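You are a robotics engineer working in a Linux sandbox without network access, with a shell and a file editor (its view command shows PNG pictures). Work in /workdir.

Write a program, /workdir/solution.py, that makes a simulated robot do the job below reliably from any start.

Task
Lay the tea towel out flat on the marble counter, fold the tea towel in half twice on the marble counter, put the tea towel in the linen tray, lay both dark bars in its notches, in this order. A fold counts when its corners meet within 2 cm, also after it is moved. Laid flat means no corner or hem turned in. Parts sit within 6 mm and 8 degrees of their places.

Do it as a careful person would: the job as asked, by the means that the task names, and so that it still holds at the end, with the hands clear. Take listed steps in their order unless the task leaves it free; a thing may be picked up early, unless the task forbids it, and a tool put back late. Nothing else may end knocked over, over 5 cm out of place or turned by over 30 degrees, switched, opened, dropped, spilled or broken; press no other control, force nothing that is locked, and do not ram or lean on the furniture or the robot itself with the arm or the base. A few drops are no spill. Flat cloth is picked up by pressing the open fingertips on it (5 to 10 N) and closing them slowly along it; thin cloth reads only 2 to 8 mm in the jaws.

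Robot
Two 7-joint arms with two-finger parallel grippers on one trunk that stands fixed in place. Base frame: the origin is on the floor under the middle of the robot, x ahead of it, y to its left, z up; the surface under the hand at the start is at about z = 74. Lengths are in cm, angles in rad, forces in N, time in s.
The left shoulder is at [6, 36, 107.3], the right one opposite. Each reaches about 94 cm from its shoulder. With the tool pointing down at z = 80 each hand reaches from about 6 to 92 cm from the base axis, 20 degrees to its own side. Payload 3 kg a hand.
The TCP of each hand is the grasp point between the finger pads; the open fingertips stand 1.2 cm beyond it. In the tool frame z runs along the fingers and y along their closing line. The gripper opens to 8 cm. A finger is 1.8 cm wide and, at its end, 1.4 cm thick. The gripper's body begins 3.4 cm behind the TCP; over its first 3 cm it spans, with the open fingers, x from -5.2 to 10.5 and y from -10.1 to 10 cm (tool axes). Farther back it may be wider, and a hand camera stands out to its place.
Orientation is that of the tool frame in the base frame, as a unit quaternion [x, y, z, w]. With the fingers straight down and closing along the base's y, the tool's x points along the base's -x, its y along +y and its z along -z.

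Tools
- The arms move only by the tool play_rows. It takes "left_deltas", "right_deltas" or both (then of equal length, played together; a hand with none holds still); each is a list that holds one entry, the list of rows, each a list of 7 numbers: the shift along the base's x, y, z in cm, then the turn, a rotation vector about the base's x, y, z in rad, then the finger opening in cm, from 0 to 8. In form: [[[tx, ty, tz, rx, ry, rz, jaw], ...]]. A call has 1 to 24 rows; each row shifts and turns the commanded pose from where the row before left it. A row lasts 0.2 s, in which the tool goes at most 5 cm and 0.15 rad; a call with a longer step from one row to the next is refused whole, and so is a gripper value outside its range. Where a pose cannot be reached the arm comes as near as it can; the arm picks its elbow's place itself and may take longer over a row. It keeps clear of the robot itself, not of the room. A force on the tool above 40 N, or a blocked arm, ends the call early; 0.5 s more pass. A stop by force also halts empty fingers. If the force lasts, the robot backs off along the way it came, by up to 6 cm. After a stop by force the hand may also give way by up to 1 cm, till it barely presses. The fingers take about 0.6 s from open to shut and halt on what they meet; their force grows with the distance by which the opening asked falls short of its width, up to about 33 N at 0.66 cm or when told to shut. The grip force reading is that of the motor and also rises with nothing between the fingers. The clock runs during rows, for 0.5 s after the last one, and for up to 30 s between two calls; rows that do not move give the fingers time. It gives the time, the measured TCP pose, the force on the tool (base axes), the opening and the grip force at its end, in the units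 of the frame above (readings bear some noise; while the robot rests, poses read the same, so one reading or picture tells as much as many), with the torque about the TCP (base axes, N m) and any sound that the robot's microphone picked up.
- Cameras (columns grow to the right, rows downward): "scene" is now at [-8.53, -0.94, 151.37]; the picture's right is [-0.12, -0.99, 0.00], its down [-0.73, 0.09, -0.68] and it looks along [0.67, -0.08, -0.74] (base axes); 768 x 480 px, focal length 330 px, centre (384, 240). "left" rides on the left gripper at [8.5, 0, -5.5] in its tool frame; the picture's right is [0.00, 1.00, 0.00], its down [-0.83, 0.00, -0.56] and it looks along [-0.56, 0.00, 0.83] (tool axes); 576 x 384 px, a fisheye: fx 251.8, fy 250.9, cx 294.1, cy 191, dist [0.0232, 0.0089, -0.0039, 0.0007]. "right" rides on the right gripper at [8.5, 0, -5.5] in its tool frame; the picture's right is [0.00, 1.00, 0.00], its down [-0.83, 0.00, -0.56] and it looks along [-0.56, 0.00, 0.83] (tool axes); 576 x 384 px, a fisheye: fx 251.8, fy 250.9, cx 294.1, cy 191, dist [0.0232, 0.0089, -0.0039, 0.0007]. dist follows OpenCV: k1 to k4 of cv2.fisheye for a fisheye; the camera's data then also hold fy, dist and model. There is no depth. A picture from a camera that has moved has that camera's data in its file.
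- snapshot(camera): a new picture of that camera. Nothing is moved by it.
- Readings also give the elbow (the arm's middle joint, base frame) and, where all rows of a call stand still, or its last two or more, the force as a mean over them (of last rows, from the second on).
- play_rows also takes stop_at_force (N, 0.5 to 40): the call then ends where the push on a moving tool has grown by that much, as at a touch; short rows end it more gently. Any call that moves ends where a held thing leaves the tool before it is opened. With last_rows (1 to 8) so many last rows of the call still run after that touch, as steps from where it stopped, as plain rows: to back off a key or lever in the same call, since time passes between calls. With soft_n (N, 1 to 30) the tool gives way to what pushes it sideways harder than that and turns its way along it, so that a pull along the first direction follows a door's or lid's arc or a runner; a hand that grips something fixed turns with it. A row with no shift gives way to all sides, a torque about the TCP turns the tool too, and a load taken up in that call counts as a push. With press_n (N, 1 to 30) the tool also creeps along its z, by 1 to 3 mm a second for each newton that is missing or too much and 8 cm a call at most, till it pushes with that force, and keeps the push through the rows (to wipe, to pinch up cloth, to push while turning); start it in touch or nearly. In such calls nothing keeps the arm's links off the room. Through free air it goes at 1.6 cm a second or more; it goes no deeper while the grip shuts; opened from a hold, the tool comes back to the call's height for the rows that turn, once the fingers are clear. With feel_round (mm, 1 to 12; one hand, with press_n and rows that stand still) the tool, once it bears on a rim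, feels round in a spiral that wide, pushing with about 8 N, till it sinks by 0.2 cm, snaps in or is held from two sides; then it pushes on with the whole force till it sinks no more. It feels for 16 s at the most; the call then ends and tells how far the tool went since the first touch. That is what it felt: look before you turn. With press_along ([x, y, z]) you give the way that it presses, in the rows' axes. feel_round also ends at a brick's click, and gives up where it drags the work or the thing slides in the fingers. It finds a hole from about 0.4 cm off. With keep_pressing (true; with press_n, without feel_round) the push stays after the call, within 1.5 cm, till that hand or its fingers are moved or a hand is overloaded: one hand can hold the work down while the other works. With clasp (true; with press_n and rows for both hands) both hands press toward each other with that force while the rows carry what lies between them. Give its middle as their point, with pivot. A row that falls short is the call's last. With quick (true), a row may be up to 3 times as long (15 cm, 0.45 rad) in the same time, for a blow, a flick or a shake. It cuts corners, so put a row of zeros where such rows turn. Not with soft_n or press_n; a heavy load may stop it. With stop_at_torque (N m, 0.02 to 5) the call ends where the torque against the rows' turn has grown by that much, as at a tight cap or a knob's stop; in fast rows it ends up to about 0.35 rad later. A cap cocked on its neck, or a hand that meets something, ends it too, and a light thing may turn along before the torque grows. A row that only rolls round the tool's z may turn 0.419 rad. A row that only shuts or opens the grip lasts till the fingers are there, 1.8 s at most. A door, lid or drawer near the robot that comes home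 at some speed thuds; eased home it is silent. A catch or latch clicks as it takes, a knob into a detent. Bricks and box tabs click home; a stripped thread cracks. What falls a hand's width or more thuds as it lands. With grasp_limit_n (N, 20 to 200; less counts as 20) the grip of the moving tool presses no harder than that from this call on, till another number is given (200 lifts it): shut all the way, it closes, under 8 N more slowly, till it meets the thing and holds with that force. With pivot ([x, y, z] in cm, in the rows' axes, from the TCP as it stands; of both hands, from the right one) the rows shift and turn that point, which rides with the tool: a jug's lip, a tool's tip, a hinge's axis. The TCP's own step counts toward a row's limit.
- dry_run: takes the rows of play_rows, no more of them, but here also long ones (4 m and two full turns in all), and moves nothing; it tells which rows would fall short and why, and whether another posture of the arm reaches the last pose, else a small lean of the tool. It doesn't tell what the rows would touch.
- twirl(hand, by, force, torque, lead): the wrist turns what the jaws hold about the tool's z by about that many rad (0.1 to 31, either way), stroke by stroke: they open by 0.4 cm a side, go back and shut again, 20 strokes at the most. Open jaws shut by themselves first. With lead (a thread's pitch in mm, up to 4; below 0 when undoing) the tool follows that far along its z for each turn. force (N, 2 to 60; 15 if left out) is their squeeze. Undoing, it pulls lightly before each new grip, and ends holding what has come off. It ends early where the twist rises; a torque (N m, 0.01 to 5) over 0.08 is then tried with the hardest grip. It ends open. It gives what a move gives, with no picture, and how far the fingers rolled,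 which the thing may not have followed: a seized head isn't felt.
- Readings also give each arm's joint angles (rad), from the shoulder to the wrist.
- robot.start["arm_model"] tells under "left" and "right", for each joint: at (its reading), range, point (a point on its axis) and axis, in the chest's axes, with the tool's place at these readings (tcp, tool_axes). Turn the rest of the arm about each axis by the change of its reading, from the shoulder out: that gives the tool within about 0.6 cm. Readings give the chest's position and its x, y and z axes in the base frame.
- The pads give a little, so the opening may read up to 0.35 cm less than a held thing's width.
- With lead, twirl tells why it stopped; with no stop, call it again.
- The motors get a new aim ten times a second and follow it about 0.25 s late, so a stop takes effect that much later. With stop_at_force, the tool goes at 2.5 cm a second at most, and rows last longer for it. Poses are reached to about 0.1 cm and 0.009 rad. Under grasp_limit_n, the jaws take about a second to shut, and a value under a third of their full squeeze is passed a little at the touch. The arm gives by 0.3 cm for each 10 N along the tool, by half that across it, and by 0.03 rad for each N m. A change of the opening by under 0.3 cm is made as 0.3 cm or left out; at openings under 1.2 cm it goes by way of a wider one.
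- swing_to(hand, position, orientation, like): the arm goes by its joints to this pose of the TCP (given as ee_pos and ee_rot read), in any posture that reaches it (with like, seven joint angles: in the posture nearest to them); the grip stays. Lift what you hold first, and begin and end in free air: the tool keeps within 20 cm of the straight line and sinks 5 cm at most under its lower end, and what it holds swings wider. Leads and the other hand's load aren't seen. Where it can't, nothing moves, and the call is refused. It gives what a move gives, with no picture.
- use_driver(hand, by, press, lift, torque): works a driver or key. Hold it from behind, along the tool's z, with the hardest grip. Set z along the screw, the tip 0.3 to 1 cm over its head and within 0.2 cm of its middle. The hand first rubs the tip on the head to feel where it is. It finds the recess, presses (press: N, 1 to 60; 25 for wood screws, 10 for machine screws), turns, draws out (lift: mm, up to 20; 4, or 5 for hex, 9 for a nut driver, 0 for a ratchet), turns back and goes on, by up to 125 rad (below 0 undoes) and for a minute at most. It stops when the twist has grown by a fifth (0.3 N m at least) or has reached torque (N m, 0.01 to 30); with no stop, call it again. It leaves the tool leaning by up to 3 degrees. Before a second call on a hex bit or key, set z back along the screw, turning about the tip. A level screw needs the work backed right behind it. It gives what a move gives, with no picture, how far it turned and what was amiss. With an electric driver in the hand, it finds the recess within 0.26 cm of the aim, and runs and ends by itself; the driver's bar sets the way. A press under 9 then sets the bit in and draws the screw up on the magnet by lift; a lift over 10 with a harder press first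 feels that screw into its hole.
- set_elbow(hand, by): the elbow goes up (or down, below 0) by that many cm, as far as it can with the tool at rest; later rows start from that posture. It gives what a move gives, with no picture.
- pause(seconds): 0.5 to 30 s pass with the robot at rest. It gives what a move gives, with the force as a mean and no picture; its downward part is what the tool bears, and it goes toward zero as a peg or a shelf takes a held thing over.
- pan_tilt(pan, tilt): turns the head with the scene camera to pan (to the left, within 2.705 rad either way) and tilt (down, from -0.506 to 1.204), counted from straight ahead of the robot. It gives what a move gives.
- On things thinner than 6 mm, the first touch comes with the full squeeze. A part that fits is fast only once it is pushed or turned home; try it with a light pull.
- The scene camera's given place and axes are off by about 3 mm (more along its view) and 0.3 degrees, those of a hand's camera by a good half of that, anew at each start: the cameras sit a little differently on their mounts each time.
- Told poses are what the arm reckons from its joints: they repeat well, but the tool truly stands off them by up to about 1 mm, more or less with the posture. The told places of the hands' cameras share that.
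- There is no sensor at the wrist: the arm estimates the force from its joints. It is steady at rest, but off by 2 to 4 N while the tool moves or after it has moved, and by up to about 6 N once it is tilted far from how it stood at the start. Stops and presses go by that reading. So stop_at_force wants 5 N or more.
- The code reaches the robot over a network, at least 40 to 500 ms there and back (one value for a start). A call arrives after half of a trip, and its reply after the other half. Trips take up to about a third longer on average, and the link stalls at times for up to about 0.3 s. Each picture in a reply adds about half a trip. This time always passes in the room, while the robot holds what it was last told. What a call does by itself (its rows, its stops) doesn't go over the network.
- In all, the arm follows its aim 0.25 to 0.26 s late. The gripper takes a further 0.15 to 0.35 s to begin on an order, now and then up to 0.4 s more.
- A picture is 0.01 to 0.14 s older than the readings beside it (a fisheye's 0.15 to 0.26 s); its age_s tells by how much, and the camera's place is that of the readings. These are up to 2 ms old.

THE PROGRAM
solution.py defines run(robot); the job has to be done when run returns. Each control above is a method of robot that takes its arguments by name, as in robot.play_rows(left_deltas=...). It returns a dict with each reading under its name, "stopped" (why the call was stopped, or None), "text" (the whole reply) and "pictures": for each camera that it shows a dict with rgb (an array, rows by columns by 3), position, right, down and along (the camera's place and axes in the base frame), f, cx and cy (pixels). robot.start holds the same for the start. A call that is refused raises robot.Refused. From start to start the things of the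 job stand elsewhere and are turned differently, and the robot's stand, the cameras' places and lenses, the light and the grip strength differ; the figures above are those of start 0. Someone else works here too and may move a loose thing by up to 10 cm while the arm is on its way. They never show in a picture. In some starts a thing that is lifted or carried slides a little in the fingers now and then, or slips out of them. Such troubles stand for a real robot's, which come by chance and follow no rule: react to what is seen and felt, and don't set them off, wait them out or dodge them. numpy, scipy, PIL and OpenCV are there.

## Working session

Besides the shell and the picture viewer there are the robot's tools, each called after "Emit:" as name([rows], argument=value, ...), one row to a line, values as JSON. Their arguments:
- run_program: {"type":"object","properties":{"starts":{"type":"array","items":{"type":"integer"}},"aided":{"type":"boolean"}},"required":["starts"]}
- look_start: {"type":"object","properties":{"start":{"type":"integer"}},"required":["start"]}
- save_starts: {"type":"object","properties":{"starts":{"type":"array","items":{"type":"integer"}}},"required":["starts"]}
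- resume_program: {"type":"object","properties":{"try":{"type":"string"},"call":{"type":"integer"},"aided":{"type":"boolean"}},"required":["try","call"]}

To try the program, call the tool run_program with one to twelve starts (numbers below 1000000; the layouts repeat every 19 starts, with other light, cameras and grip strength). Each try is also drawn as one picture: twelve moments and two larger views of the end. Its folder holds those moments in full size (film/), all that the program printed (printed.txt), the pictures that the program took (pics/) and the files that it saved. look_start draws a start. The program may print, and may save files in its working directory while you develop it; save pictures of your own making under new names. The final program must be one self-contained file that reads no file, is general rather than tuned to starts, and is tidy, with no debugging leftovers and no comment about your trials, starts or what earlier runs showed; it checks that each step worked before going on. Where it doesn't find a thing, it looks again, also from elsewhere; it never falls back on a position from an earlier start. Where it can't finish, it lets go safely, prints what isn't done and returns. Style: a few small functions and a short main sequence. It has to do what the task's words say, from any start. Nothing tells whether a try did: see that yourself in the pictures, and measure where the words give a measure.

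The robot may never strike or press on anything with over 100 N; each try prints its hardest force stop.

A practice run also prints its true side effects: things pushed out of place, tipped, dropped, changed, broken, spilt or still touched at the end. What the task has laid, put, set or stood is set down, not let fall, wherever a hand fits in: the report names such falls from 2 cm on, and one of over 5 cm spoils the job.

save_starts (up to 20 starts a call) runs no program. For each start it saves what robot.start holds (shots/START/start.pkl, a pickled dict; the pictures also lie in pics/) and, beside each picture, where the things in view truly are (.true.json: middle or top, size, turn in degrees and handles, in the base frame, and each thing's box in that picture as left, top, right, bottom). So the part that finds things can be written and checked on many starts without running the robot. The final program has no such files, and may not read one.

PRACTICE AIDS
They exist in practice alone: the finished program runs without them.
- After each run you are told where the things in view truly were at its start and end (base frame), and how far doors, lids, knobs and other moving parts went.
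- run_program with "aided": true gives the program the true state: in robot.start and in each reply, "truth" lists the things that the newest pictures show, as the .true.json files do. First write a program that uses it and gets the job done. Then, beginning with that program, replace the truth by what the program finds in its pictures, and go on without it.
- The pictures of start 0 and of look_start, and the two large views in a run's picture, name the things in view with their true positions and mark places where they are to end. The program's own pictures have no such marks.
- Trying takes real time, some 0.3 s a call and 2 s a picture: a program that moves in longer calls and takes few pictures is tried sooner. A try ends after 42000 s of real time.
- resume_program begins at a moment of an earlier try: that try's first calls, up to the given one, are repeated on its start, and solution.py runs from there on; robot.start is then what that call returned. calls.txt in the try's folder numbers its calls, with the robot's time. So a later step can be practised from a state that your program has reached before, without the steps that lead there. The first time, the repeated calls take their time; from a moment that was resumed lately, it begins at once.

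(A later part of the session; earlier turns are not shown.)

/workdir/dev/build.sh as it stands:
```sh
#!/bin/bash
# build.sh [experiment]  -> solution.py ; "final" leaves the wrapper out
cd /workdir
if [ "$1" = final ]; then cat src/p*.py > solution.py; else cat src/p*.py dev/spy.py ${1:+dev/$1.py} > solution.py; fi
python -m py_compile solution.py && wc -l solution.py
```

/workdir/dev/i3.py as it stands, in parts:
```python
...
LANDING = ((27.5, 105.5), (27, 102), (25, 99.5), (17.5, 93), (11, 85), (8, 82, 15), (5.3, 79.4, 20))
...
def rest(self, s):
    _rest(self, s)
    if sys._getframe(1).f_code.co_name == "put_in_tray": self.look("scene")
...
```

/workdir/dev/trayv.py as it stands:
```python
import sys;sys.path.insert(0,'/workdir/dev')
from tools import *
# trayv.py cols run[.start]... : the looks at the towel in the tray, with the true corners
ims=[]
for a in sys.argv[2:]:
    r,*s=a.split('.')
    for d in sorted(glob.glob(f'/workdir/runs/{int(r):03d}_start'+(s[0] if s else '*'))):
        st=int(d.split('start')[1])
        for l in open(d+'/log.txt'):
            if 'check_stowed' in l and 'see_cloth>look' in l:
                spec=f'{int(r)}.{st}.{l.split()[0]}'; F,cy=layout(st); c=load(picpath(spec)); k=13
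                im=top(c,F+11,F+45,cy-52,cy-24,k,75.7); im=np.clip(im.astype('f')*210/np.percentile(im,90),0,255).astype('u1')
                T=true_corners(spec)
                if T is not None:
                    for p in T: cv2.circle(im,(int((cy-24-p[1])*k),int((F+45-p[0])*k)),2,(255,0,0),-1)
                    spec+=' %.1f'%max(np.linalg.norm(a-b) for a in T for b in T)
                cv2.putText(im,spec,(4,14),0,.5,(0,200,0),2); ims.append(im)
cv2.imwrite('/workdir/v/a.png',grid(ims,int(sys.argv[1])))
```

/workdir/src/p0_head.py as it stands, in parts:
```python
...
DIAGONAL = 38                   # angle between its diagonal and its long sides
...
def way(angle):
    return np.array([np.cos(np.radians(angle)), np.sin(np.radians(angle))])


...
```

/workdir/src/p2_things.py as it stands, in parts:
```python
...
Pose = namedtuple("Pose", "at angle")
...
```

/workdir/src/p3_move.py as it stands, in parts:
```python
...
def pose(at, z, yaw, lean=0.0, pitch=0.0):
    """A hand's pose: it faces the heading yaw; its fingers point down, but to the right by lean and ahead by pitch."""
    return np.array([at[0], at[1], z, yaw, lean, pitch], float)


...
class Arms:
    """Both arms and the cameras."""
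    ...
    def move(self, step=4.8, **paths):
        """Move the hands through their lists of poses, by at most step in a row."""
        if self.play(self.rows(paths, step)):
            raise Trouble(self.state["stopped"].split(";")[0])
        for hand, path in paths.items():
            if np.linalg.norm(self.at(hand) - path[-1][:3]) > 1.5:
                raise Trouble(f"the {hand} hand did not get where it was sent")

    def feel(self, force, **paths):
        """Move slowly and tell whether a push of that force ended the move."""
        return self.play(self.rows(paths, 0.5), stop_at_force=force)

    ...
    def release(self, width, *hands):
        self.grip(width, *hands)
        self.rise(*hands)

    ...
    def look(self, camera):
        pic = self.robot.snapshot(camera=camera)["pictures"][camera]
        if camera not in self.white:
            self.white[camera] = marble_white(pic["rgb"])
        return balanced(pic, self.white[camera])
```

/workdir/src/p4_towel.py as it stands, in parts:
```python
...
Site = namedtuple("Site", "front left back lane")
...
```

Emit:
run_program(starts=[254,255,256,257,258,259,260,261,262,263,264,265], aided=true)

```text
start 254: the program ran to its end; ended at 614 s after 261 calls; force stops 5, the hardest at 90 N; side effects: none; picture: runs/068_start254/film.png
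truly, at the start (base frame, cm): tea towel middle [57.1, 19.9, 76.0], its own corners [[41.4, 24.2, 74.1], [53.5, 14.0, 74.1], [69.8, 21.6, 74.1], [62.9, 31.0, 74.1]], 24% lying open; marble counter top [60.0, -14.0, 74.0], turned 90.0 degrees; linen tray top [58.5, -52.0, 74.8], turned -90.0 degrees; dark bar middle [34.4, -50.7, 74.8], turned -100.0 degrees; dark bar middle [40.2, -51.5, 74.8], turned -90.0 degrees; mailer leaflet middle [78.5, -10.1, 88.7], turned -98.0 degrees; linen tray middle [58.5, -52.0, 76.3], turned -90.0 degrees
truly, at the end (base frame, cm): tea towel middle [49.8, 8.2, 74.1], its own corners [[66.9, 30.7, 75.5], [63.4, -11.4, 74.3], [32.3, -13.7, 75.2], [32.1, 30.5, 74.1]], 98% lying open; marble counter top [60.0, -14.0, 74.0], turned 90.0 degrees; linen tray top [58.5, -52.0, 74.8], turned -90.0 degrees; dark bar middle [34.4, -50.7, 74.8], turned -100.0 degrees; dark bar middle [40.2, -51.5, 74.8], turned -90.0 degrees; wing nut middle [40.0, 42.5, 75.2], turned -120.0 degrees; thick washer middle [51.5, 43.5, 74.4], turned -90.0 degrees; wing nut middle [44.5, 49.5, 75.2], turned -70.0 degrees; pusher block middle [59.0, 42.5, 75.8], turned -90.0 degrees; thick washer middle [52.5, 50.0, 74.4], turned -90.0 degrees; linen tray middle [58.5, -52.0, 76.3], turned -90.0 degrees; follower disc middle [63.0, 50.0, 75.8], turned -90.0 degrees; press bar middle [38.5, 65.0, 74.9], turned -88.0 degrees
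truly, parts that move: blue mailer left front ear turns from 90 (shut) to 0 (open) degrees: -0 at the start, -0 to -0 on the way, -0 at the end; blue mailer front wall turns from 90 (shut) to 0 (open) degrees: 0 at the start, 0 to 0 on the way, 0 at the end

start 255: the program ran to its end; ended at 267 s after 109 calls; force stops 0; side effects: none; picture: runs/068_start255/film.png
truly, at the start (base frame, cm): tea towel middle [64.1, 29.7, 76.4], its own corners [[49.0, 34.8, 74.1], [59.4, 24.3, 74.2], [76.2, 32.4, 74.1], [62.6, 24.4, 78.0]], 20% lying open; marble counter top [70.0, -4.0, 74.0], turned 90.0 degrees; linen tray top [68.5, -42.0, 74.8], turned -90.0 degrees; dark bar middle [44.0, -40.4, 74.8], turned -94.0 degrees; dark bar middle [50.0, -38.5, 74.8], turned -91.0 degrees; linen tray middle [68.5, -42.0, 76.3], turned -90.0 degrees; mailer leaflet middle [83.2, 5.2, 88.7], turned -91.0 degrees
truly, at the end (base frame, cm): tea towel middle [68.5, -43.7, 76.0], its own corners [[58.0, -52.1, 75.1], [59.5, -52.0, 76.6], [61.5, -52.1, 77.1], [58.6, -52.5, 74.9]], 19% lying open; marble counter top [70.0, -4.0, 74.0], turned 90.0 degrees; linen tray top [68.5, -42.0, 74.8], turned -90.0 degrees; dark bar middle [44.0, -40.4, 74.8], turned -94.0 degrees; dark bar middle [50.0, -38.5, 74.8], turned -91.0 degrees; wing nut middle [50.0, 52.5, 75.2], turned -120.0 degrees; thick washer middle [61.5, 53.5, 74.4], turned -90.0 degrees; wing nut middle [54.5, 59.5, 75.2], turned -70.0 degrees; linen tray middle [68.5, -42.0, 76.3], turned -90.0 degrees; pusher block middle [69.0, 52.5, 75.8], turned -90.0 degrees; thick washer middle [62.5, 60.0, 74.4], turned -90.0 degrees; follower disc middle [73.0, 60.0, 75.8], turned -90.0 degrees
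truly, parts that move: blue mailer left inner wall turns from 90 (shut) to 0 (open) degrees: -0 at the start, -0 to -0 on the way, -0 at the end; blue mailer left outer wall turns from 90 (shut) to 0 (open) degrees: -0 at the start, -0 to -0 on the way, -0 at the end; blue mailer left front ear turns from 90 (shut) to 0 (open) degrees: -0 at the start, -0 to -0 on the way, -0 at the end; blue mailer front wall turns from 90 (shut) to 0 (open) degrees: 0 at the start, 0 to 0 on the way, 0 at the end

start 256: the program ran to its end; ended at 384 s after 177 calls; force stops 0; side effects: none; picture: runs/068_start256/film.png
truly, at the start (base frame, cm): tea towel middle [51.8, 35.2, 76.2], its own corners [[35.4, 32.4, 74.1], [49.0, 28.6, 74.1], [62.5, 42.7, 74.1], [57.3, 38.6, 77.5]], 21% lying open; marble counter top [64.9, 1.0, 74.0], turned 90.0 degrees; linen tray top [63.5, -37.0, 74.8], turned -90.0 degrees; dark bar middle [39.1, -29.6, 74.8], turned -92.0 degrees; dark bar middle [45.3, -44.2, 74.8], turned -96.0 degrees; linen tray middle [63.5, -37.0, 76.3], turned -90.0 degrees; mailer leaflet middle [77.1, 3.1, 88.7], turned -77.0 degrees; copper hopper middle [60.5, -62.8, 76.3], turned -90.0 degrees; grounds drawer middle [46.4, -62.8, 76.3], turned -90.0 degrees; hopper lid middle [70.5, -58.3, 74.7], turned -90.0 degrees
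truly, at the end (base frame, cm): tea towel middle [52.7, 18.2, 74.2], its own corners [[35.5, 41.0, 74.1], [35.4, -4.7, 74.1], [69.8, -4.2, 74.1], [70.8, 39.4, 74.1]], 95% lying open; marble counter top [64.9, 1.0, 74.0], turned 90.0 degrees; linen tray top [63.5, -37.0, 74.8], turned -90.0 degrees; dark bar middle [39.1, -29.6, 74.8], turned -92.0 degrees; dark bar middle [45.3, -44.2, 74.8], turned -96.0 degrees; wing nut middle [45.0, 57.5, 75.2], turned -120.0 degrees; thick washer middle [56.5, 58.5, 74.4], turned -90.0 degrees; wing nut middle [49.5, 64.5, 75.2], turned -70.0 degrees; pusher block middle [64.0, 57.5, 75.8], turned -90.0 degrees; linen tray middle [63.5, -37.0, 76.3], turned -90.0 degrees; thick washer middle [57.5, 65.0, 74.4], turned -90.0 degrees; follower disc middle [68.0, 65.0, 75.8], turned -90.0 degrees
truly, parts that move: blue mailer front wall turns from 90 (shut) to 0 (open) degrees: 0 at the start, 0 to 0 on the way, 0 at the end; blue mailer right front ear turns from 90 (shut) to 0 (open) degrees: -0 at the start, -0 to -0 on the way, -0 at the end; blue mailer right outer wall turns from 90 (shut) to 0 (open) degrees: -0 at the start, -0 to -0 on the way, -0 at the end; blue mailer right inner wall turns from 90 (shut) to 0 (open) degrees: -0 at the start, -0 to -0 on the way, -0 at the end

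start 257: the program ran to its end; ended at 255 s after 109 calls; force stops 0; side effects: none; picture: runs/068_start257/film.png
truly, at the start (base frame, cm): tea towel middle [63.6, 40.9, 75.9], its own corners [[47.8, 39.8, 74.1], [59.6, 34.5, 74.1], [73.6, 47.7, 74.1], [64.0, 47.9, 74.3]], 23% lying open; marble counter top [74.9, 1.0, 74.0], turned 90.0 degrees; linen tray top [73.5, -37.0, 74.8], turned -90.0 degrees; dark bar middle [47.9, -31.1, 74.8], turned -93.0 degrees; dark bar middle [55.3, -25.5, 74.8], turned 82.0 degrees; linen tray middle [73.5, -37.0, 76.3], turned -90.0 degrees; mailer leaflet middle [92.6, 14.0, 88.7], turned -85.0 degrees; grounds drawer middle [56.4, -62.8, 76.3], turned -90.0 degrees; copper hopper middle [70.5, -62.8, 76.3], turned -90.0 degrees; hopper lid middle [80.5, -58.3, 74.7], turned -90.0 degrees; pusher block middle [74.0, 57.5, 75.8], turned -90.0 degrees; wing nut middle [55.0, 57.5, 75.2], turned -120.0 degrees
truly, at the end (base frame, cm): tea towel middle [73.5, -37.6, 75.5], its own corners [[61.8, -46.0, 75.4], [65.3, -45.9, 77.8], [67.1, -45.6, 78.4], [62.1, -46.1, 75.3]], 24% lying open; marble counter top [74.9, 1.0, 74.0], turned 90.0 degrees; linen tray top [73.5, -37.0, 74.8], turned -90.0 degrees; dark bar middle [47.9, -31.1, 74.8], turned -93.0 degrees; dark bar middle [55.3, -25.5, 74.8], turned 82.0 degrees; wing nut middle [55.0, 57.5, 75.2], turned -120.0 degrees; thick washer middle [66.5, 58.5, 74.4], turned -90.0 degrees; wing nut middle [59.5, 64.5, 75.2], turned -70.0 degrees; linen tray middle [73.5, -37.0, 76.3], turned -90.0 degrees; pusher block middle [74.0, 57.5, 75.8], turned -90.0 degrees; thick washer middle [67.5, 65.0, 74.4], turned -90.0 degrees; follower disc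 middle [78.0, 65.0, 75.8], turned -90.0 degrees
truly, parts that move: blue mailer front wall turns from 90 (shut) to 0 (open) degrees: 0 at the start, 0 to 0 on the way, 0 at the end; blue mailer right front ear turns from 90 (shut) to 0 (open) degrees: -0 at the start, -0 to -0 on the way, -0 at the end; blue mailer right outer wall turns from 90 (shut) to 0 (open) degrees: -0 at the start, -0 to -0 on the way, -0 at the end; blue mailer right inner wall turns from 90 (shut) to 0 (open) degrees: -0 at the start, -0 to -0 on the way, -0 at the end

start 258: the program ran to its end; ended at 265 s after 104 calls; force stops 0; side effects: none; picture: runs/068_start258/film.png
truly, at the start (base frame, cm): tea towel middle [64.5, 23.8, 76.0], its own corners [[48.5, 22.6, 74.1], [63.2, 17.3, 74.1], [74.0, 31.5, 74.1], [65.2, 24.5, 80.3]], 22% lying open; marble counter top [69.9, -14.0, 74.0], turned 90.0 degrees; linen tray top [68.5, -52.0, 74.8], turned -90.0 degrees; dark bar middle [44.4, -38.0, 74.8], turned 82.0 degrees; dark bar middle [49.6, -50.7, 74.8], turned -90.0 degrees; linen tray middle [68.5, -52.0, 76.3], turned -90.0 degrees; mailer leaflet middle [93.7, -24.3, 88.7], turned -90.0 degrees
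truly, at the end (base frame, cm): tea towel middle [68.6, -52.2, 75.4], its own corners [[57.0, -60.0, 75.2], [58.5, -61.0, 75.9], [58.8, -60.9, 76.0], [57.7, -61.0, 74.9]], 25% lying open; marble counter top [69.9, -14.0, 74.0], turned 90.0 degrees; linen tray top [68.5, -52.0, 74.8], turned -90.0 degrees; dark bar middle [44.4, -38.0, 74.8], turned 82.0 degrees; dark bar middle [49.6, -50.7, 74.8], turned -90.0 degrees; linen tray middle [68.5, -52.0, 76.3], turned -90.0 degrees; wing nut middle [50.0, 42.5, 75.2], turned -120.0 degrees; thick washer middle [61.5, 43.5, 74.4], turned -90.0 degrees; wing nut middle [54.5, 49.5, 75.2], turned -70.0 degrees; hopper lid middle [75.5, -73.3, 74.7], turned -90.0 degrees; pusher block middle [69.0, 42.5, 75.8], turned -90.0 degrees; copper hopper middle [65.5, -77.8, 76.3], turned -90.0 degrees; thick washer middle [62.5, 50.0, 74.4], turned -90.0 degrees; grounds drawer middle [51.4, -77.8, 76.3], turned -90.0 degrees; follower disc middle [73.0, 50.0, 75.8], turned -90.0 degrees; ring burr middle [74.5, -83.3, 75.1], turned -20.0 degrees
truly, parts that move: blue mailer left front ear turns from 90 (shut) to 0 (open) degrees: -0 at the start, -0 to -0 on the way, -0 at the end; blue mailer front wall turns from 90 (shut) to 0 (open) degrees: 0 at the start, 0 to 0 on the way, 0 at the end; blue mailer right front ear turns from 90 (shut) to 0 (open) degrees: -0 at the start, -0 to -0 on the way, -0 at the end; blue mailer right outer wall turns from 90 (shut) to 0 (open) degrees: -0 at the start, -0 to -0 on the way, -0 at the end; blue mailer right inner wall turns from 90 (shut) to 0 (open) degrees: -0 at the start, -0 to -0 on the way, -0 at the end

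start 259: the program ran to its end; ended at 230 s after 114 calls; force stops 0; side effects: none; picture: runs/068_start259/film.png
truly, at the start (base frame, cm): tea towel middle [59.9, 36.0, 76.1], its own corners [[44.1, 34.7, 74.1], [58.9, 29.5, 74.1], [69.5, 43.6, 74.1], [64.8, 41.6, 75.9]], 23% lying open; marble counter top [69.9, 1.0, 74.0], turned 90.0 degrees; linen tray top [68.5, -37.0, 74.8], turned -90.0 degrees; dark bar middle [44.8, -37.4, 74.8], turned -93.0 degrees; dark bar middle [51.1, -37.2, 74.8], turned -95.0 degrees; linen tray middle [68.5, -37.0, 76.3], turned -90.0 degrees; mailer leaflet middle [89.1, 0.5, 88.7], turned -80.0 degrees; wing nut middle [50.0, 57.5, 75.2], turned -120.0 degrees
truly, at the end (base frame, cm): tea towel middle [68.3, -37.9, 75.5], its own corners [[56.4, -45.7, 75.2], [57.3, -45.5, 76.5], [63.1, -46.1, 76.7], [56.6, -45.9, 74.9]], 24% lying open; marble counter top [69.9, 1.0, 74.0], turned 90.0 degrees; linen tray top [68.5, -37.0, 74.8], turned -90.0 degrees; dark bar middle [44.8, -37.4, 74.8], turned -93.0 degrees; dark bar middle [51.1, -37.2, 74.8], turned -95.0 degrees; wing nut middle [50.0, 57.5, 75.2], turned -120.0 degrees; thick washer middle [61.5, 58.5, 74.4], turned -90.0 degrees; wing nut middle [54.5, 64.5, 75.2], turned -70.0 degrees; linen tray middle [68.5, -37.0, 76.3], turned -90.0 degrees; pusher block middle [69.0, 57.5, 75.8], turned -90.0 degrees; thick washer middle [62.5, 65.0, 74.4], turned -90.0 degrees; follower disc middle [73.0, 65.0, 75.8], turned -90.0 degrees
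truly, parts that move: blue mailer front wall turns from 90 (shut) to 0 (open) degrees: 0 at the start, 0 to 0 on the way, 0 at the end; blue mailer right front ear turns from 90 (shut) to 0 (open) degrees: -0 at the start, -0 to -0 on the way, -0 at the end

start 260: the program ran to its end; ended at 243 s after 102 calls; force stops 0; side effects: none; picture: runs/068_start260/film.png
truly, at the start (base frame, cm): tea towel middle [67.9, 36.0, 76.0], its own corners [[52.7, 33.6, 74.1], [67.1, 29.3, 74.1], [78.0, 43.3, 74.1], [72.1, 41.9, 76.0]], 21% lying open; marble counter top [79.9, 1.0, 74.0], turned 90.0 degrees; linen tray top [78.5, -37.0, 74.8], turned -90.0 degrees; dark bar middle [55.4, -30.2, 74.8], turned -90.0 degrees; dark bar middle [60.0, -37.9, 74.8], turned -91.0 degrees; linen tray middle [78.5, -37.0, 76.3], turned -90.0 degrees
truly, at the end (base frame, cm): tea towel middle [63.3, 6.1, 74.4], its own corners [[57.4, -6.9, 74.1], [54.5, -3.6, 74.3], [54.6, -4.5, 74.1], [54.4, -4.1, 74.9]], 27% lying open; marble counter top [79.9, 1.0, 74.0], turned 90.0 degrees; linen tray top [78.5, -37.0, 74.8], turned -90.0 degrees; dark bar middle [55.4, -30.2, 74.8], turned -90.0 degrees; dark bar middle [60.0, -37.9, 74.8], turned -91.0 degrees; wing nut middle [60.0, 57.5, 75.2], turned -120.0 degrees; thick washer middle [71.5, 58.5, 74.4], turned -90.0 degrees; wing nut middle [64.5, 64.5, 75.2], turned -70.0 degrees; linen tray middle [78.5, -37.0, 76.3], turned -90.0 degrees; pusher block middle [79.0, 57.5, 75.8], turned -90.0 degrees; thick washer middle [72.5, 65.0, 74.4], turned -90.0 degrees; follower disc middle [83.0, 65.0, 75.8], turned -90.0 degrees
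truly, parts that move: blue mailer left front ear turns from 90 (shut) to 0 (open) degrees: -0 at the start, -0 to -0 on the way, -0 at the end; blue mailer front wall turns from 90 (shut) to 0 (open) degrees: 0 at the start, 0 to 0 on the way, 0 at the end

start 261: the program ran to its end; ended at 264 s after 114 calls; force stops 0; side effects: none; picture: runs/068_start261/film.png
truly, at the start (base frame, cm): tea towel middle [61.7, 39.9, 75.9], its own corners [[45.5, 37.3, 74.1], [60.0, 33.6, 74.1], [71.1, 49.2, 74.1], [65.2, 47.1, 75.0]], 23% lying open; marble counter top [74.9, 6.0, 74.0], turned 90.0 degrees; linen tray top [73.5, -32.0, 74.8], turned -90.0 degrees; dark bar middle [50.5, -26.5, 74.8], turned -93.0 degrees; dark bar middle [54.5, -30.7, 74.8], turned -90.0 degrees; linen tray middle [73.5, -32.0, 76.3], turned -90.0 degrees
truly, at the end (base frame, cm): tea towel middle [73.2, -33.7, 75.5], its own corners [[61.1, -41.0, 75.9], [64.1, -40.3, 79.2], [67.2, -41.7, 75.6], [61.2, -41.7, 74.9]], 25% lying open; marble counter top [74.9, 6.0, 74.0], turned 90.0 degrees; linen tray top [73.5, -32.0, 74.8], turned -90.0 degrees; dark bar middle [50.5, -26.5, 74.8], turned -93.0 degrees; dark bar middle [54.5, -30.7, 74.8], turned -90.0 degrees; wing nut middle [55.0, 62.5, 75.2], turned -120.0 degrees; linen tray middle [73.5, -32.0, 76.3], turned -90.0 degrees; thick washer middle [66.5, 63.5, 74.4], turned -90.0 degrees; wing nut middle [59.5, 69.5, 75.2], turned -70.0 degrees; pusher block middle [74.0, 62.5, 75.8], turned -90.0 degrees; thick washer middle [67.5, 70.0, 74.4], turned -90.0 degrees; follower disc middle [78.0, 70.0, 75.8], turned -90.0 degrees; grounds drawer middle [56.4, -57.8, 76.3], turned -90.0 degrees
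truly, parts that move: blue mailer left inner wall turns from 90 (shut) to 0 (open) degrees: -0 at the start, -0 to -0 on the way, -0 at the end; blue mailer left outer wall turns from 90 (shut) to 0 (open) degrees: -0 at the start, -0 to -0 on the way, -0 at the end; blue mailer left front ear turns from 90 (shut) to 0 (open) degrees: -0 at the start, -0 to -0 on the way, -0 at the end; blue mailer front wall turns from 90 (shut) to 0 (open) degrees: 0 at the start, 0 to 0 on the way, 0 at the end

start 262: the program ran to its end; ended at 756 s after 271 calls; force stops 0; side effects: none; picture: runs/068_start262/film.png
truly, at the start (base frame, cm): tea towel middle [73.4, 42.6, 76.2], its own corners [[57.6, 40.1, 74.1], [70.2, 35.9, 74.1], [83.6, 50.1, 74.1], [77.6, 47.2, 78.1]], 21% lying open; marble counter top [79.9, 6.0, 74.0], turned 90.0 degrees; linen tray top [78.5, -32.0, 74.8], turned -90.0 degrees; dark bar middle [55.4, -19.7, 74.8], turned -96.0 degrees; dark bar middle [61.2, -32.0, 74.8], turned -91.0 degrees; linen tray middle [78.5, -32.0, 76.3], turned -90.0 degrees; grounds drawer middle [61.4, -57.8, 76.3], turned -90.0 degrees
truly, at the end (base frame, cm): tea towel middle [69.2, 19.4, 74.2], its own corners [[78.7, -4.6, 74.1], [84.8, 38.9, 74.1], [53.8, 42.9, 75.2], [58.2, 3.1, 74.3]], 87% lying open; marble counter top [79.9, 6.0, 74.0], turned 90.0 degrees; linen tray top [78.5, -32.0, 74.8], turned -90.0 degrees; dark bar middle [55.4, -19.7, 74.8], turned -96.0 degrees; dark bar middle [61.2, -32.0, 74.8], turned -91.0 degrees; wing nut middle [60.0, 62.5, 75.2], turned -120.0 degrees; linen tray middle [78.5, -32.0, 76.3], turned -90.0 degrees; thick washer middle [71.5, 63.5, 74.4], turned -90.0 degrees; wing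 nut middle [64.5, 69.5, 75.2], turned -70.0 degrees; pusher block middle [79.0, 62.5, 75.8], turned -90.0 degrees; thick washer middle [72.5, 70.0, 74.4], turned -90.0 degrees; follower disc middle [83.0, 70.0, 75.8], turned -90.0 degrees; grounds drawer middle [61.4, -57.8, 76.3], turned -90.0 degrees
truly, parts that move: blue mailer left inner wall turns from 90 (shut) to 0 (open) degrees: -0 at the start, -0 to -0 on the way, -0 at the end; blue mailer left wall top turns from 90 (shut) to 0 (open) degrees: -0 at the start, -0 to -0 on the way, -0 at the end; blue mailer left outer wall turns from 90 (shut) to 0 (open) degrees: -0 at the start, -0 to -0 on the way, -0 at the end; blue mailer left front ear turns from 90 (shut) to 0 (open) degrees: -0 at the start, -0 to -0 on the way, -0 at the end; blue mailer front wall turns from 90 (shut) to 0 (open) degrees: 0 at the start, 0 to 0 on the way, 0 at the end; blue mailer right front ear turns from 90 (shut) to 0 (open) degrees: -0 at the start, -0 to -0 on the way, -0 at the end; blue mailer right outer wall turns from 90 (shut) to 0 (open) degrees: -0 at the start, -0 to -0 on the way, -0 at the end

start 263: the program ran to its end; ended at 272 s after 109 calls; force stops 0; side effects: none; picture: runs/068_start263/film.png
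truly, at the start (base frame, cm): tea towel middle [75.2, 31.8, 76.0], its own corners [[59.0, 34.9, 74.1], [70.8, 25.8, 74.1], [86.5, 35.0, 74.1], [82.3, 37.4, 74.1]], 23% lying open; marble counter top [75.0, -4.0, 74.0], turned 90.0 degrees; linen tray top [73.5, -42.0, 74.8], turned -90.0 degrees; dark bar middle [48.3, -41.6, 74.8], turned -94.0 degrees; dark bar middle [54.2, -33.8, 74.8], turned -98.0 degrees; wing nut middle [55.0, 52.5, 75.2], turned -120.0 degrees; linen tray middle [73.5, -42.0, 76.3], turned -90.0 degrees
truly, at the end (base frame, cm): tea towel middle [72.1, -44.1, 75.6], its own corners [[60.6, -51.2, 75.1], [61.2, -50.0, 77.0], [61.1, -49.2, 76.7], [60.4, -51.9, 74.9]], 24% lying open; marble counter top [75.0, -4.0, 74.0], turned 90.0 degrees; linen tray top [73.5, -42.0, 74.8], turned -90.0 degrees; dark bar middle [48.3, -41.6, 74.8], turned -94.0 degrees; dark bar middle [54.2, -33.8, 74.8], turned -98.0 degrees; wing nut middle [55.0, 52.5, 75.2], turned -120.0 degrees; thick washer middle [66.5, 53.5, 74.4], turned -90.0 degrees; wing nut middle [59.5, 59.5, 75.2], turned -70.0 degrees; linen tray middle [73.5, -42.0, 76.3], turned -90.0 degrees; pusher block middle [74.0, 52.5, 75.8], turned -90.0 degrees; thick washer middle [67.5, 60.0, 74.4], turned -90.0 degrees; follower disc middle [78.0, 60.0, 75.8], turned -90.0 degrees
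truly, parts that move: blue mailer left inner wall turns from 90 (shut) to 0 (open) degrees: -0 at the start, -0 to -0 on the way, -0 at the end; blue mailer left outer wall turns from 90 (shut) to 0 (open) degrees: -0 at the start, -0 to -0 on the way, -0 at the end; blue mailer left front ear turns from 90 (shut) to 0 (open) degrees: -0 at the start, -0 to -0 on the way, -0 at the end; blue mailer front wall turns from 90 (shut) to 0 (open) degrees: -0 at the start, -0 to -0 on the way, -0 at the end; blue mailer right front ear turns from 90 (shut) to 0 (open) degrees: -0 at the start, -0 to -0 on the way, -0 at the end; blue mailer right outer wall turns from 90 (shut) to 0 (open) degrees: -0 at the start, -0 to -0 on the way, -0 at the end; blue mailer right inner wall turns from 90 (shut) to 0 (open) degrees: -0 at the start, -0 to -0 on the way, -0 at the end

start 264: the program ran to its end; ended at 609 s after 259 calls; force stops 0; side effects: none; picture: runs/068_start264/film.png
truly, at the start (base frame, cm): tea towel middle [60.0, 28.2, 76.1], its own corners [[44.4, 31.5, 74.1], [56.0, 22.7, 74.1], [70.5, 32.5, 74.1], [65.5, 33.4, 78.6]], 22% lying open; marble counter top [70.0, -4.0, 74.0], turned 90.0 degrees; linen tray top [68.5, -42.0, 74.8], turned -90.0 degrees; dark bar middle [45.0, -40.8, 74.8], turned -95.0 degrees; dark bar middle [50.9, -41.0, 74.8], turned 92.0 degrees; linen tray middle [68.5, -42.0, 76.3], turned -90.0 degrees; mailer leaflet middle [86.6, 6.6, 88.7], turned -77.0 degrees; grounds drawer middle [51.4, -67.8, 76.3], turned -90.0 degrees; copper hopper middle [65.5, -67.8, 76.3], turned -90.0 degrees; hopper lid middle [75.5, -63.3, 74.7], turned -90.0 degrees
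truly, at the end (base frame, cm): tea towel middle [57.7, 12.5, 74.2], its own corners [[40.9, 34.6, 74.4], [40.4, -9.0, 75.8], [74.4, -9.3, 74.3], [75.7, 33.7, 74.1]], 95% lying open; marble counter top [70.0, -4.0, 74.0], turned 90.0 degrees; linen tray top [68.5, -42.0, 74.8], turned -90.0 degrees; dark bar middle [45.0, -40.8, 74.8], turned -95.0 degrees; dark bar middle [50.9, -41.0, 74.8], turned 92.0 degrees; wing nut middle [50.0, 52.5, 75.2], turned -120.0 degrees; thick washer middle [61.5, 53.5, 74.4], turned -90.0 degrees; linen tray middle [68.5, -42.0, 76.3], turned -90.0 degrees; wing nut middle [54.5, 59.5, 75.2], turned -70.0 degrees; pusher block middle [69.0, 52.5, 75.8], turned -90.0 degrees; thick washer middle [62.5, 60.0, 74.4], turned -90.0 degrees; follower disc middle [73.0, 60.0, 75.8], turned -90.0 degrees
truly, parts that move: blue mailer left inner wall turns from 90 (shut) to 0 (open) degrees: -0 at the start, -0 to -0 on the way, -0 at the end; blue mailer left outer wall turns from 90 (shut) to 0 (open) degrees: -0 at the start, -0 to -0 on the way, -0 at the end; blue mailer left front ear turns from 90 (shut) to 0 (open) degrees: -0 at the start, -0 to -0 on the way, -0 at the end; blue mailer front wall turns from 90 (shut) to 0 (open) degrees: 0 at the start, 0 to 0 on the way, 0 at the end

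start 265: the program ran to its end; ended at 239 s after 113 calls; force stops 0; side effects: none; picture: runs/068_start265/film.png
truly, at the start (base frame, cm): tea towel middle [65.3, 27.7, 76.3], its own corners [[49.5, 24.3, 74.1], [63.8, 21.2, 74.1], [73.7, 34.7, 74.1], [64.4, 26.8, 80.0]], 20% lying open; marble counter top [75.0, -4.0, 74.0], turned 90.0 degrees; linen tray top [73.5, -42.0, 74.8], turned -90.0 degrees; dark bar middle [49.6, -42.7, 74.8], turned -96.0 degrees; dark bar middle [55.5, -33.5, 74.8], turned -87.0 degrees; linen tray middle [73.5, -42.0, 76.3], turned -90.0 degrees
truly, at the end (base frame, cm): tea towel middle [73.5, -43.1, 75.7], its own corners [[63.1, -52.0, 75.0], [62.9, -49.8, 75.4], [63.1, -49.8, 75.6], [63.4, -52.1, 74.9]], 21% lying open; marble counter top [75.0, -4.0, 74.0], turned 90.0 degrees; linen tray top [73.5, -42.0, 74.8], turned -90.0 degrees; dark bar middle [49.6, -42.7, 74.8], turned -96.0 degrees; dark bar middle [55.5, -33.5, 74.8], turned -87.0 degrees; wing nut middle [55.0, 52.5, 75.2], turned -120.0 degrees; thick washer middle [66.5, 53.5, 74.4], turned -90.0 degrees; wing nut middle [59.5, 59.5, 75.2], turned -70.0 degrees; linen tray middle [73.5, -42.0, 76.3], turned -90.0 degrees; pusher block middle [74.0, 52.5, 75.8], turned -90.0 degrees; thick washer middle [67.5, 60.0, 74.4], turned -90.0 degrees; follower disc middle [78.0, 60.0, 75.8], turned -90.0 degrees
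truly, parts that move: blue mailer front wall turns from 90 (shut) to 0 (open) degrees: 0 at the start, 0 to 0 on the way, 0 at the end; blue mailer right front ear turns from 90 (shut) to 0 (open) degrees: -0 at the start, -0 to -0 on the way, -0 at the end
```

```bash
cd /workdir; for d in runs/068_*; do mkdir -p keep/$(basename $d); cp -r $d/pics keep/$(basename $d)/; done; python dev/story.py 68 60; python dev/pq.py 68; python dev/trayv.py 4 68
```

```text
s254 [614] DRAW 24:Lc0(2,0.23) ~ 34tail:Rc2(2,0.28) △ 48:Rc1(2,0.25) LAY U1.10@59(0.98) SMOOTH !64: the force on the tool {stopped in row 1 (left hand): the force on the tool passed i} DRAW !75: the force on the tool !76: the force on the tool 85:Lc3(1,0.85) ~ 95tail:Rc1(1,0.28) △ FLAP 121:Lc3(1,0.3) ~ 132tail:Rc1(1,0.51) △ 150:Lc0(2,0.28) ~ 160tail:Rc2(4,0.48) △ DRAW 185:Lc3(2,0.25) ~ 195tail:Rc1(1,0.39) △ 209:Rc2(0,0.25) LAY U7.84@220(0.95) SMOOTH U8.03@233(0.97) DRAW !237: the force on the tool !238: the force on the tool SMOOTH {towel is not laid flat} {towel is not folded and in the tray, and no bar is laid}
s255 [267] 19:Lc0(2,0.25) ~ 29tail:Rc2(4,0.34) △ 43:Rc1(2,0.25) LAY U0.71@54(0.98) U0.71@62(0.98) F1 67:L0.5R0.53 F2 pack79=1.4 STOW pack86=1.9 tray104=4.0 {towel is out of shape} {towel is not folded and in the tray, and no bar is laid}
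s256 [384] DRAW 24:Lc0(2,0.24) ~ 34tail:Rc2(4,0.44) △ 48:Rc1(2,0.32) LAY U1.40@59(0.94) SMOOTH U1.91@72(0.93) SMOOTH U1.69@85(0.95) SMOOTH U2.00@98(0.93) SMOOTH U1.62@111(0.95) DRAW 124:Lc0(2,0.44) ~ 134tail:Rc2(4,0.68) △ 148:Rc1(2,0.44) LAY U0.58@159(0.96) SQUARE U1.15@167(0.94) {towel is not laid flat} {towel is not folded and in the tray, and no bar is laid}
s257 [255] 19:Lc0(2,0.18) ~ 29tail:Rc2(1,0.33) △ 43:Rc1(1,0.32) LAY U0.83@54(0.99) U1.11@62(0.97) F1 67:L0.21R0.43 F2 pack79=1.1 STOW pack86=1.1 tray104=6.1 {towel does not lie neatly in the tray} {towel is not folded and in the tray, and no bar is laid}
s258 [0] 19:Lc0(2,0.64) ~ 29tail:Rc2(4,0.2) △ 43:Rc1(1,0.55) LAY U0.63@54(0.99) U0.63@62(0.95) F1 67:L0.55R0.51 F2 pack79=1.6 STOW pack86=1.9 tray104=2.2 {The towel lies folded in the tray, under both bars.}
s259 [230] DRAW 24:Lc0(2,0.26) ~ 34tail:Rc2(3,0.32) △ 48:Rc1(2,0.24) LAY U0.54@59(0.98) U0.59@67(0.97) F1 72:L0.42R0.54 F2 pack84=1.4 STOW pack91=2.3 tray109=6.9 {towel does not lie neatly in the tray} {towel is not folded and in the tray, and no bar is laid}
s260 [243] 19:Lc0(1,0.31) ~ 29tail:Rc2(4,0.29) △ 43:Rc1(2,0.23) LAY U0.93@56(0.98) U0.70@64(0.98) F1 69:L0.23R0.21 F2 pack81=4.3 pack87=4.4 pack93=4.4 {corners do not meet} {towel is not folded and in the tray, and no bar is laid}
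s261 [264] DRAW 24:Lc0(1,0.36) ~ 34tail:Rc2(3,0.18) △ 48:Rc1(2,0.24) LAY U0.88@59(0.98) U0.64@67(0.97) F1 72:L0.21R0.22 F2 pack84=1.5 STOW pack91=2.1 tray109=6.1 {towel does not lie neatly in the tray} {towel is not folded and in the tray, and no bar is laid}
s262 [756] 19:Lc0(2,0.44) ~ 29tail:Rc2(3,0.7) △ !30: the held thing left t {stopped in row 3 (right hand): the held thing left the tool} FLAP 56:Lc3(4,0.31) ~ ~ 71tail:Rc0(3,0.47) △ 89:Lc1(1,0.44) ~ 99tail:Rc3(3,0.26) △ !118: the held thing left t 119:Lc2(1,0.26) ~ 129tail:Rc0(1,0.52) △ 143:Rc3(1,0.18) LAY U1.99@156(0.9) SMOOTH U3.87@169(0.89) 176:Lc2(1,0.44) ~ 186tail:Rc0(1,0.29) △ 200:Rc3(1,0.21) LAY U2.05@212(0.89) SMOOTH U3.37@225(0.89) 232:Lc2(1,0.55) ~ 242tail:Rc0(2,0.99) △ 256:Rc3(1,0.26) LAY {towel is not laid flat} {towel is not folded and in the tray, and no bar is laid}
s263 [272] 19:Lc0(2,0.23) ~ 29tail:Rc2(2,0.27) △ 43:Rc1(2,0.27) LAY U0.66@54(0.98) U0.64@62(0.96) F1 67:L0.23R0.23 F2 pack79=1.6 STOW pack86=2.5 tray104=3.3 {towel is out of shape} {towel is not folded and in the tray, and no bar is laid}
s264 [609] DRAW 24:Lc0(3,0.0) 28:Lc0(4,0.0) 32:Lc0(7,0.7) ~ ~ 47tail:Rc1(4,0.24) △ 61:Rc2(2,0.42) LAY FLAP 83:Lc2(4,0.48) ~ 93tail:Rc0(2,0.24) △ 111:Lc3(2,0.4) ~ 121tail:Rc1(1,0.4) △ 141:Lc0(2,0.24) ~ 151tail:Rc2(9,0.26) △ under 171:Lc3(1,0.24) ~ ~ 186tail:Rc1(1,0.68) △ 206:Lc0(2,0.38) ~ 216tail:Rc2(2,0.86) △ 230:Rc1(2,0.28) LAY U0.78@241(0.97) SQUARE U0.86@249(0.97) {towel is not laid flat} {towel is not folded and in the tray, and no bar is laid}
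s265 [239] 19:Lc0(1,0.29) ~ 29tail:Rc2(4,0.0) 33tail:Rc2(3,0.52) △ 47:Rc1(2,0.23) LAY U0.59@58(0.99) U0.82@66(0.97) F1 71:L0.23R0.22 F2 pack83=1.5 STOW pack90=2.2 tray108=2.4 {towel is out of shape} {towel is not folded and in the tray, and no bar is laid}
s254
s255
   sk1.02 far-near R(+0.2,-0.2,-0.2) L(+0.2,-0.2,-0.1) len45.6 0.22 0.22
     79 1.4/1.4 (+0.1,-0.1,+0.1) (-0.1,+0.1,+0.2) (+0.5,-0.8,+0.9) (-0.1,+0.4,+1.1) 0.036 [0.2,0.6] [-0.4,-0.3]
s256
s257
   sk0.71 far-near R(+0.4,-0.5,-0.6) L(+1.3,-1.3,-0.5) len44.5 0.21 0.23
     79 1.1/1.1 (+0.2,-0.0,+0.1) (-0.1,+0.0,+0.4) (-0.5,-0.9,+0.4) (-0.2,+0.1,+0.7) 0.039 [0.0,-0.5] [-0.5,-0.3]
     104 5.3/6.1 (+0.9,+0.1,+4.4) (-0.9,-0.1,+3.8) (-4.4,-0.2,+1.4) (-4.1,-0.4,+1.3) 0.169
s258
   sk1.09 far-near R(-0.2,-0.5,-0.2) L(+0.0,+0.2,-0.9) len45.4 0.24 0.24
     79 1.5/1.6 (-0.1,-0.2,+0.1) (+0.1,+0.2,+0.3) (+1.1,-0.9,+0.8) (+0.2,+0.2,+1.6) 0.034 [-0.0,0.6] [-0.5,-0.5]
     104 2.0/2.2 (+0.1,+0.1,+2.0) (-0.1,-0.0,+1.9) (-1.6,+1.0,+1.2) (-0.9,-0.0,+0.9) 0.065
s259
   sk1.10 far-near R(+0.1,+0.0,-0.2) L(+0.4,+0.0,-0.1) len45.5 0.2 0.22
     84 0.8/1.4 (+0.1,+0.1,+0.1) (-0.1,-0.0,+0.2) (+0.0,-0.3,+1.2) (+0.2,+0.5,+1.4) 0.031 [0.1,-0.1] [0.2,-0.3]
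     109 6.7/6.9 (+2.9,-0.3,+2.7) (-2.9,+0.3,+2.5) (-3.8,+0.1,+1.2) (-3.6,-0.1,+0.9) 0.160
s260
   sk0.75 far-near R(+0.0,-1.0,-0.2) L(-2.3,-0.7,-1.1) len45.4 0.23 0.21
     81 4.3/4.3 (+0.1,-0.5,+0.1) (-0.0,+0.4,+0.3) (+2.9,-2.8,+0.1) (-0.1,-0.0,+0.9) 0.035 [-0.1,2.4] [-0.7,0.0]
     87 4.4/4.4 (+0.1,-0.5,+0.1) (-0.0,+0.4,+0.3) (+2.9,-2.9,+0.1) (-0.1,-0.0,+0.9) 0.034 [0.1,2.3] [-0.6,0.1]
     93 4.4/4.4 (+0.1,-0.5,+0.1) (-0.0,+0.4,+0.3) (+2.9,-2.9,+0.1) (-0.1,-0.0,+0.9) 0.034 [-0.2,2.4] [-0.6,0.0]
s261
   sk1.00 far-near R(+0.0,-0.1,-0.2) L(+0.2,+0.0,-1.0) len45.2 0.21 0.22
     84 1.0/1.5 (+0.1,+0.0,+0.1) (-0.1,+0.0,+0.2) (+0.0,-0.6,+0.3) (-0.2,+0.4,+1.4) 0.034 [0.0,-0.0] [-0.5,-0.2]
     109 6.1/6.1 (+1.5,-0.7,+1.6) (-1.6,+0.7,+5.2) (-4.6,+0.0,+1.9) (-4.5,-0.7,+0.9) 0.180
s262
s263
   sk1.06 far-near R(+0.0,-0.1,-0.2) L(+0.3,+0.0,-0.1) len45.2 0.23 0.23
     79 0.6/1.6 (+0.0,+0.1,+0.1) (-0.1,-0.1,+0.2) (-0.3,+0.1,+1.3) (+0.0,+0.6,+1.6) 0.030 [0.1,-0.1] [-0.0,-0.2]
s264
s265
   sk0.97 far-near R(-0.1,+0.0,-0.2) L(+0.4,-0.1,+0.0) len45.5 0.23 0.22
     83 1.1/1.5 (+0.0,+0.0,+0.1) (+0.0,-0.1,+0.3) (+0.0,+0.1,+1.1) (+0.2,+1.0,+1.2) 0.035 [0.5,0.9] [-0.1,-0.2]
```

View /workdir/v/a.png

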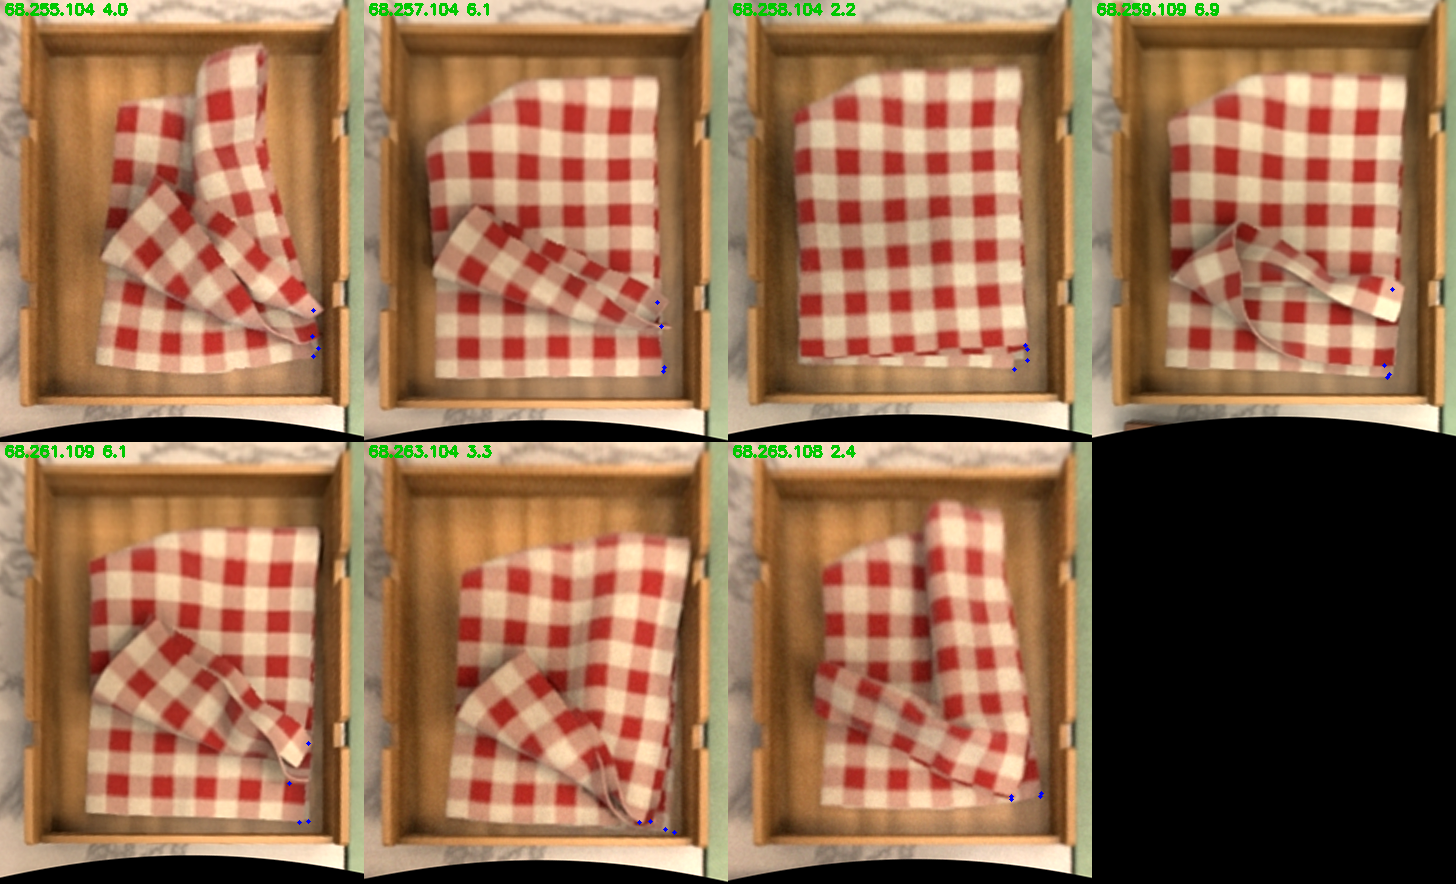

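```bash
cd /workdir; cp old/src_067/p5_fold.py src/p5_fold.py; sed -n 88,100p runs/067_start244/calls.txt | cut -c1-150; grep -E "survey|find_boxes" runs/067_start244/log.txt | head -3; cat > dev/j.py <<'E'
def trial(robot):
    arms = Arms(robot); arms.jaw["right"] = 0
    site = Site(*SITE); tray = Pose(np.array(TRAYAT), 0.0)
    toward = tray.angle - DIAGONAL
    at = lambda distance, z, lean=0, side=0, turn=0: pose(tray.at + (distance - 14.5) * way(toward) + side * way(toward + 90), z, toward + 90 + turn, lean)
    first, *path, last = LANDING
    arms.move(step=3, right=[at(*first)])
    arms.rest(1)
    arms.move(step=STEP, right=[at(*point) for point in path])
    arms.feel(10, right=[at(*last)])
    arms.release(4, "right")
    arms.jaw["right"] = 1.5
    arms.move(right=[pose(tray.at - (2, 0), 99.5, 0)])
    arms.look("right")
STEP = 2
E
cat > dev/jv.sh <<'E'
#!/bin/sh
# jv.sh "python settings": build the landing trial
cat dev/j.py dev/jsite.py > dev/jj.py; echo "$1" >> dev/jj.py; dev/build.sh jj
E
chmod +x dev/jv.sh; cat dev/trayv.py
```

```text
88 179.5 s snapshot
89 184.2 s play_rows
90 186.1 s play_rows
91 188.3 s play_rows
92 189.4 s play_rows
93 193.0 s play_rows
94 197.8 s play_rows
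95 199.3 s pause
96 199.3 s snapshot
97 199.4 s snapshot
98 203.8 s play_rows
99 206.0 s play_rows
100 207.3 s play_rows
1 [0] survey>first_sight>look scene
2 [1] survey>look_with_both>move L[54.5,19.0,107.1] F[-1,1,2] o8.01 R[54.4,-25.0,107.1] F[1,1,0] o8.01 Jl[0.2,-0.1,0.1,2.2,0.0,1.1,0.3] Jr[0.1,-0.1,0.2,2.2,0.0,1.1,0.2]
3 [2] survey>look_with_both>rest>rest
import sys;sys.path.insert(0,'/workdir/dev')
from tools import *
# trayv.py cols run[.start]... : the looks at the towel in the tray, with the true corners
ims=[]
for a in sys.argv[2:]:
    r,*s=a.split('.')
    for d in sorted(glob.glob(f'/workdir/runs/{int(r):03d}_start'+(s[0] if s else '*'))):
        st=int(d.split('start')[1])
        for l in open(d+'/log.txt'):
            if 'check_stowed' in l and 'see_cloth>look' in l:
                spec=f'{int(r)}.{st}.{l.split()[0]}'; F,cy=layout(st); c=load(picpath(spec)); k=13
                im=top(c,F+11,F+45,cy-52,cy-24,k,75.7); im=np.clip(im.astype('f')*210/np.percentile(im,90),0,255).astype('u1')
                T=true_corners(spec)
                if T is not None:
                    for p in T: cv2.circle(im,(int((cy-24-p[1])*k),int((F+45-p[0])*k)),2,(255,0,0),-1)
                    spec+=' %.1f'%max(np.linalg.norm(a-b) for a in T for b in T)
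                cv2.putText(im,spec,(4,14),0,.5,(0,200,0),2); ims.append(im)
cv2.imwrite('/workdir/v/a.png',grid(ims,int(sys.argv[1])))
```

```bash
cd /workdir; grep -E "^   (survey|find_boxes)" runs/067_start244/log.txt | head -3; cat > dev/jsite.py <<'E'
SITE, TRAYAT = (45.5, 46.5, 82, 12.5), (73.5, -42.0)
E
dev/jv.sh "LANDING = ((30,105.5),(29.5,102),(28.5,99.5),(22.5,93),(14.5,85),(9.5,81.5,15),(5.3,79.4,20))"
```

```text
   survey [45.5,47.0,81.0,13.0]
   find_boxes (28.0, 22.8) 74.0 [73.18,-42.49,-0.72]
   find_boxes (28.0, 22.8) 74.0 [73.17,-42.46,-0.57]
1362 solution.py
```

Emit:
resume_program(try="067_start244", call=93, aided=true)

```text
start 244: the program ran to its end; ended at 211 s after 8 calls; force stops 0; side effects: none; picture: runs/069_start244/film.png
truly, at the start (base frame, cm): tea towel middle [75.2, 31.8, 76.0], its own corners [[59.0, 34.9, 74.1], [70.8, 25.8, 74.1], [86.5, 35.0, 74.1], [82.3, 37.4, 74.1]], 23% lying open; marble counter top [75.0, -4.0, 74.0], turned 90.0 degrees; linen tray top [73.5, -42.0, 74.8], turned -90.0 degrees; dark bar middle [48.3, -41.6, 74.8], turned -94.0 degrees; dark bar middle [54.2, -33.8, 74.8], turned -98.0 degrees; linen tray middle [73.5, -42.0, 76.3], turned -90.0 degrees; wing nut middle [55.0, 52.5, 75.2], turned -120.0 degrees
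truly, at the end (base frame, cm): tea towel middle [73.6, -41.5, 75.5], its own corners [[61.8, -34.3, 76.1], [61.5, -34.3, 75.4], [61.4, -34.0, 75.2], [62.6, -34.5, 76.3]], 24% lying open; marble counter top [75.0, -4.0, 74.0], turned 90.0 degrees; linen tray top [73.5, -42.0, 74.8], turned -90.0 degrees; dark bar middle [48.3, -41.6, 74.8], turned -94.0 degrees; dark bar middle [54.2, -33.8, 74.8], turned -98.0 degrees; linen tray middle [73.5, -42.0, 76.3], turned -90.0 degrees; wing nut middle [55.0, 52.5, 75.2], turned -120.0 degrees; hopper lid middle [80.5, -63.3, 74.7], turned -90.0 degrees; thick washer middle [66.5, 53.5, 74.4], turned -90.0 degrees; copper hopper middle [70.5, -67.8, 76.3], turned -90.0 degrees; wing nut middle [59.5, 59.5, 75.2], turned -70.0 degrees; pusher block middle [74.0, 52.5, 75.8], turned -90.0 degrees; grounds drawer middle [56.4, -67.8, 76.3], turned -90.0 degrees; thick washer middle [67.5, 60.0, 74.4], turned -90.0 degrees; ring burr middle [79.5, -73.3, 75.1], turned -20.0 degrees; follower disc middle [78.0, 60.0, 75.8], turned -90.0 degrees
truly, parts that move: blue mailer left inner wall turns from 90 (shut) to 0 (open) degrees: -0 at the start, -0 to -0 on the way, -0 at the end; blue mailer left front ear turns from 90 (shut) to 0 (open) degrees: -0 at the start, -0 to -0 on the way, -0 at the end; blue mailer left outer wall turns from 90 (shut) to 0 (open) degrees: -0 at the start, -0 to -0 on the way, -0 at the end; blue mailer front wall turns from 90 (shut) to 0 (open) degrees: -0 at the start, -0 to -0 on the way, -0 at the end; blue mailer right front ear turns from 90 (shut) to 0 (open) degrees: -0 at the start, -0 to -0 on the way, -0 at the end; blue mailer right outer wall turns from 90 (shut) to 0 (open) degrees: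 -0 at the start, -0 to -0 on the way, -0 at the end; blue mailer right inner wall turns from 90 (shut) to 0 (open) degrees: -0 at the start, -0 to -0 on the way, -0 at the end
```

```bash
cd /workdir; ls runs | tail -1; ls runs/$(ls runs | tail -1)/pics
```

```text
069_start244
130_right.json
130_right.png
```

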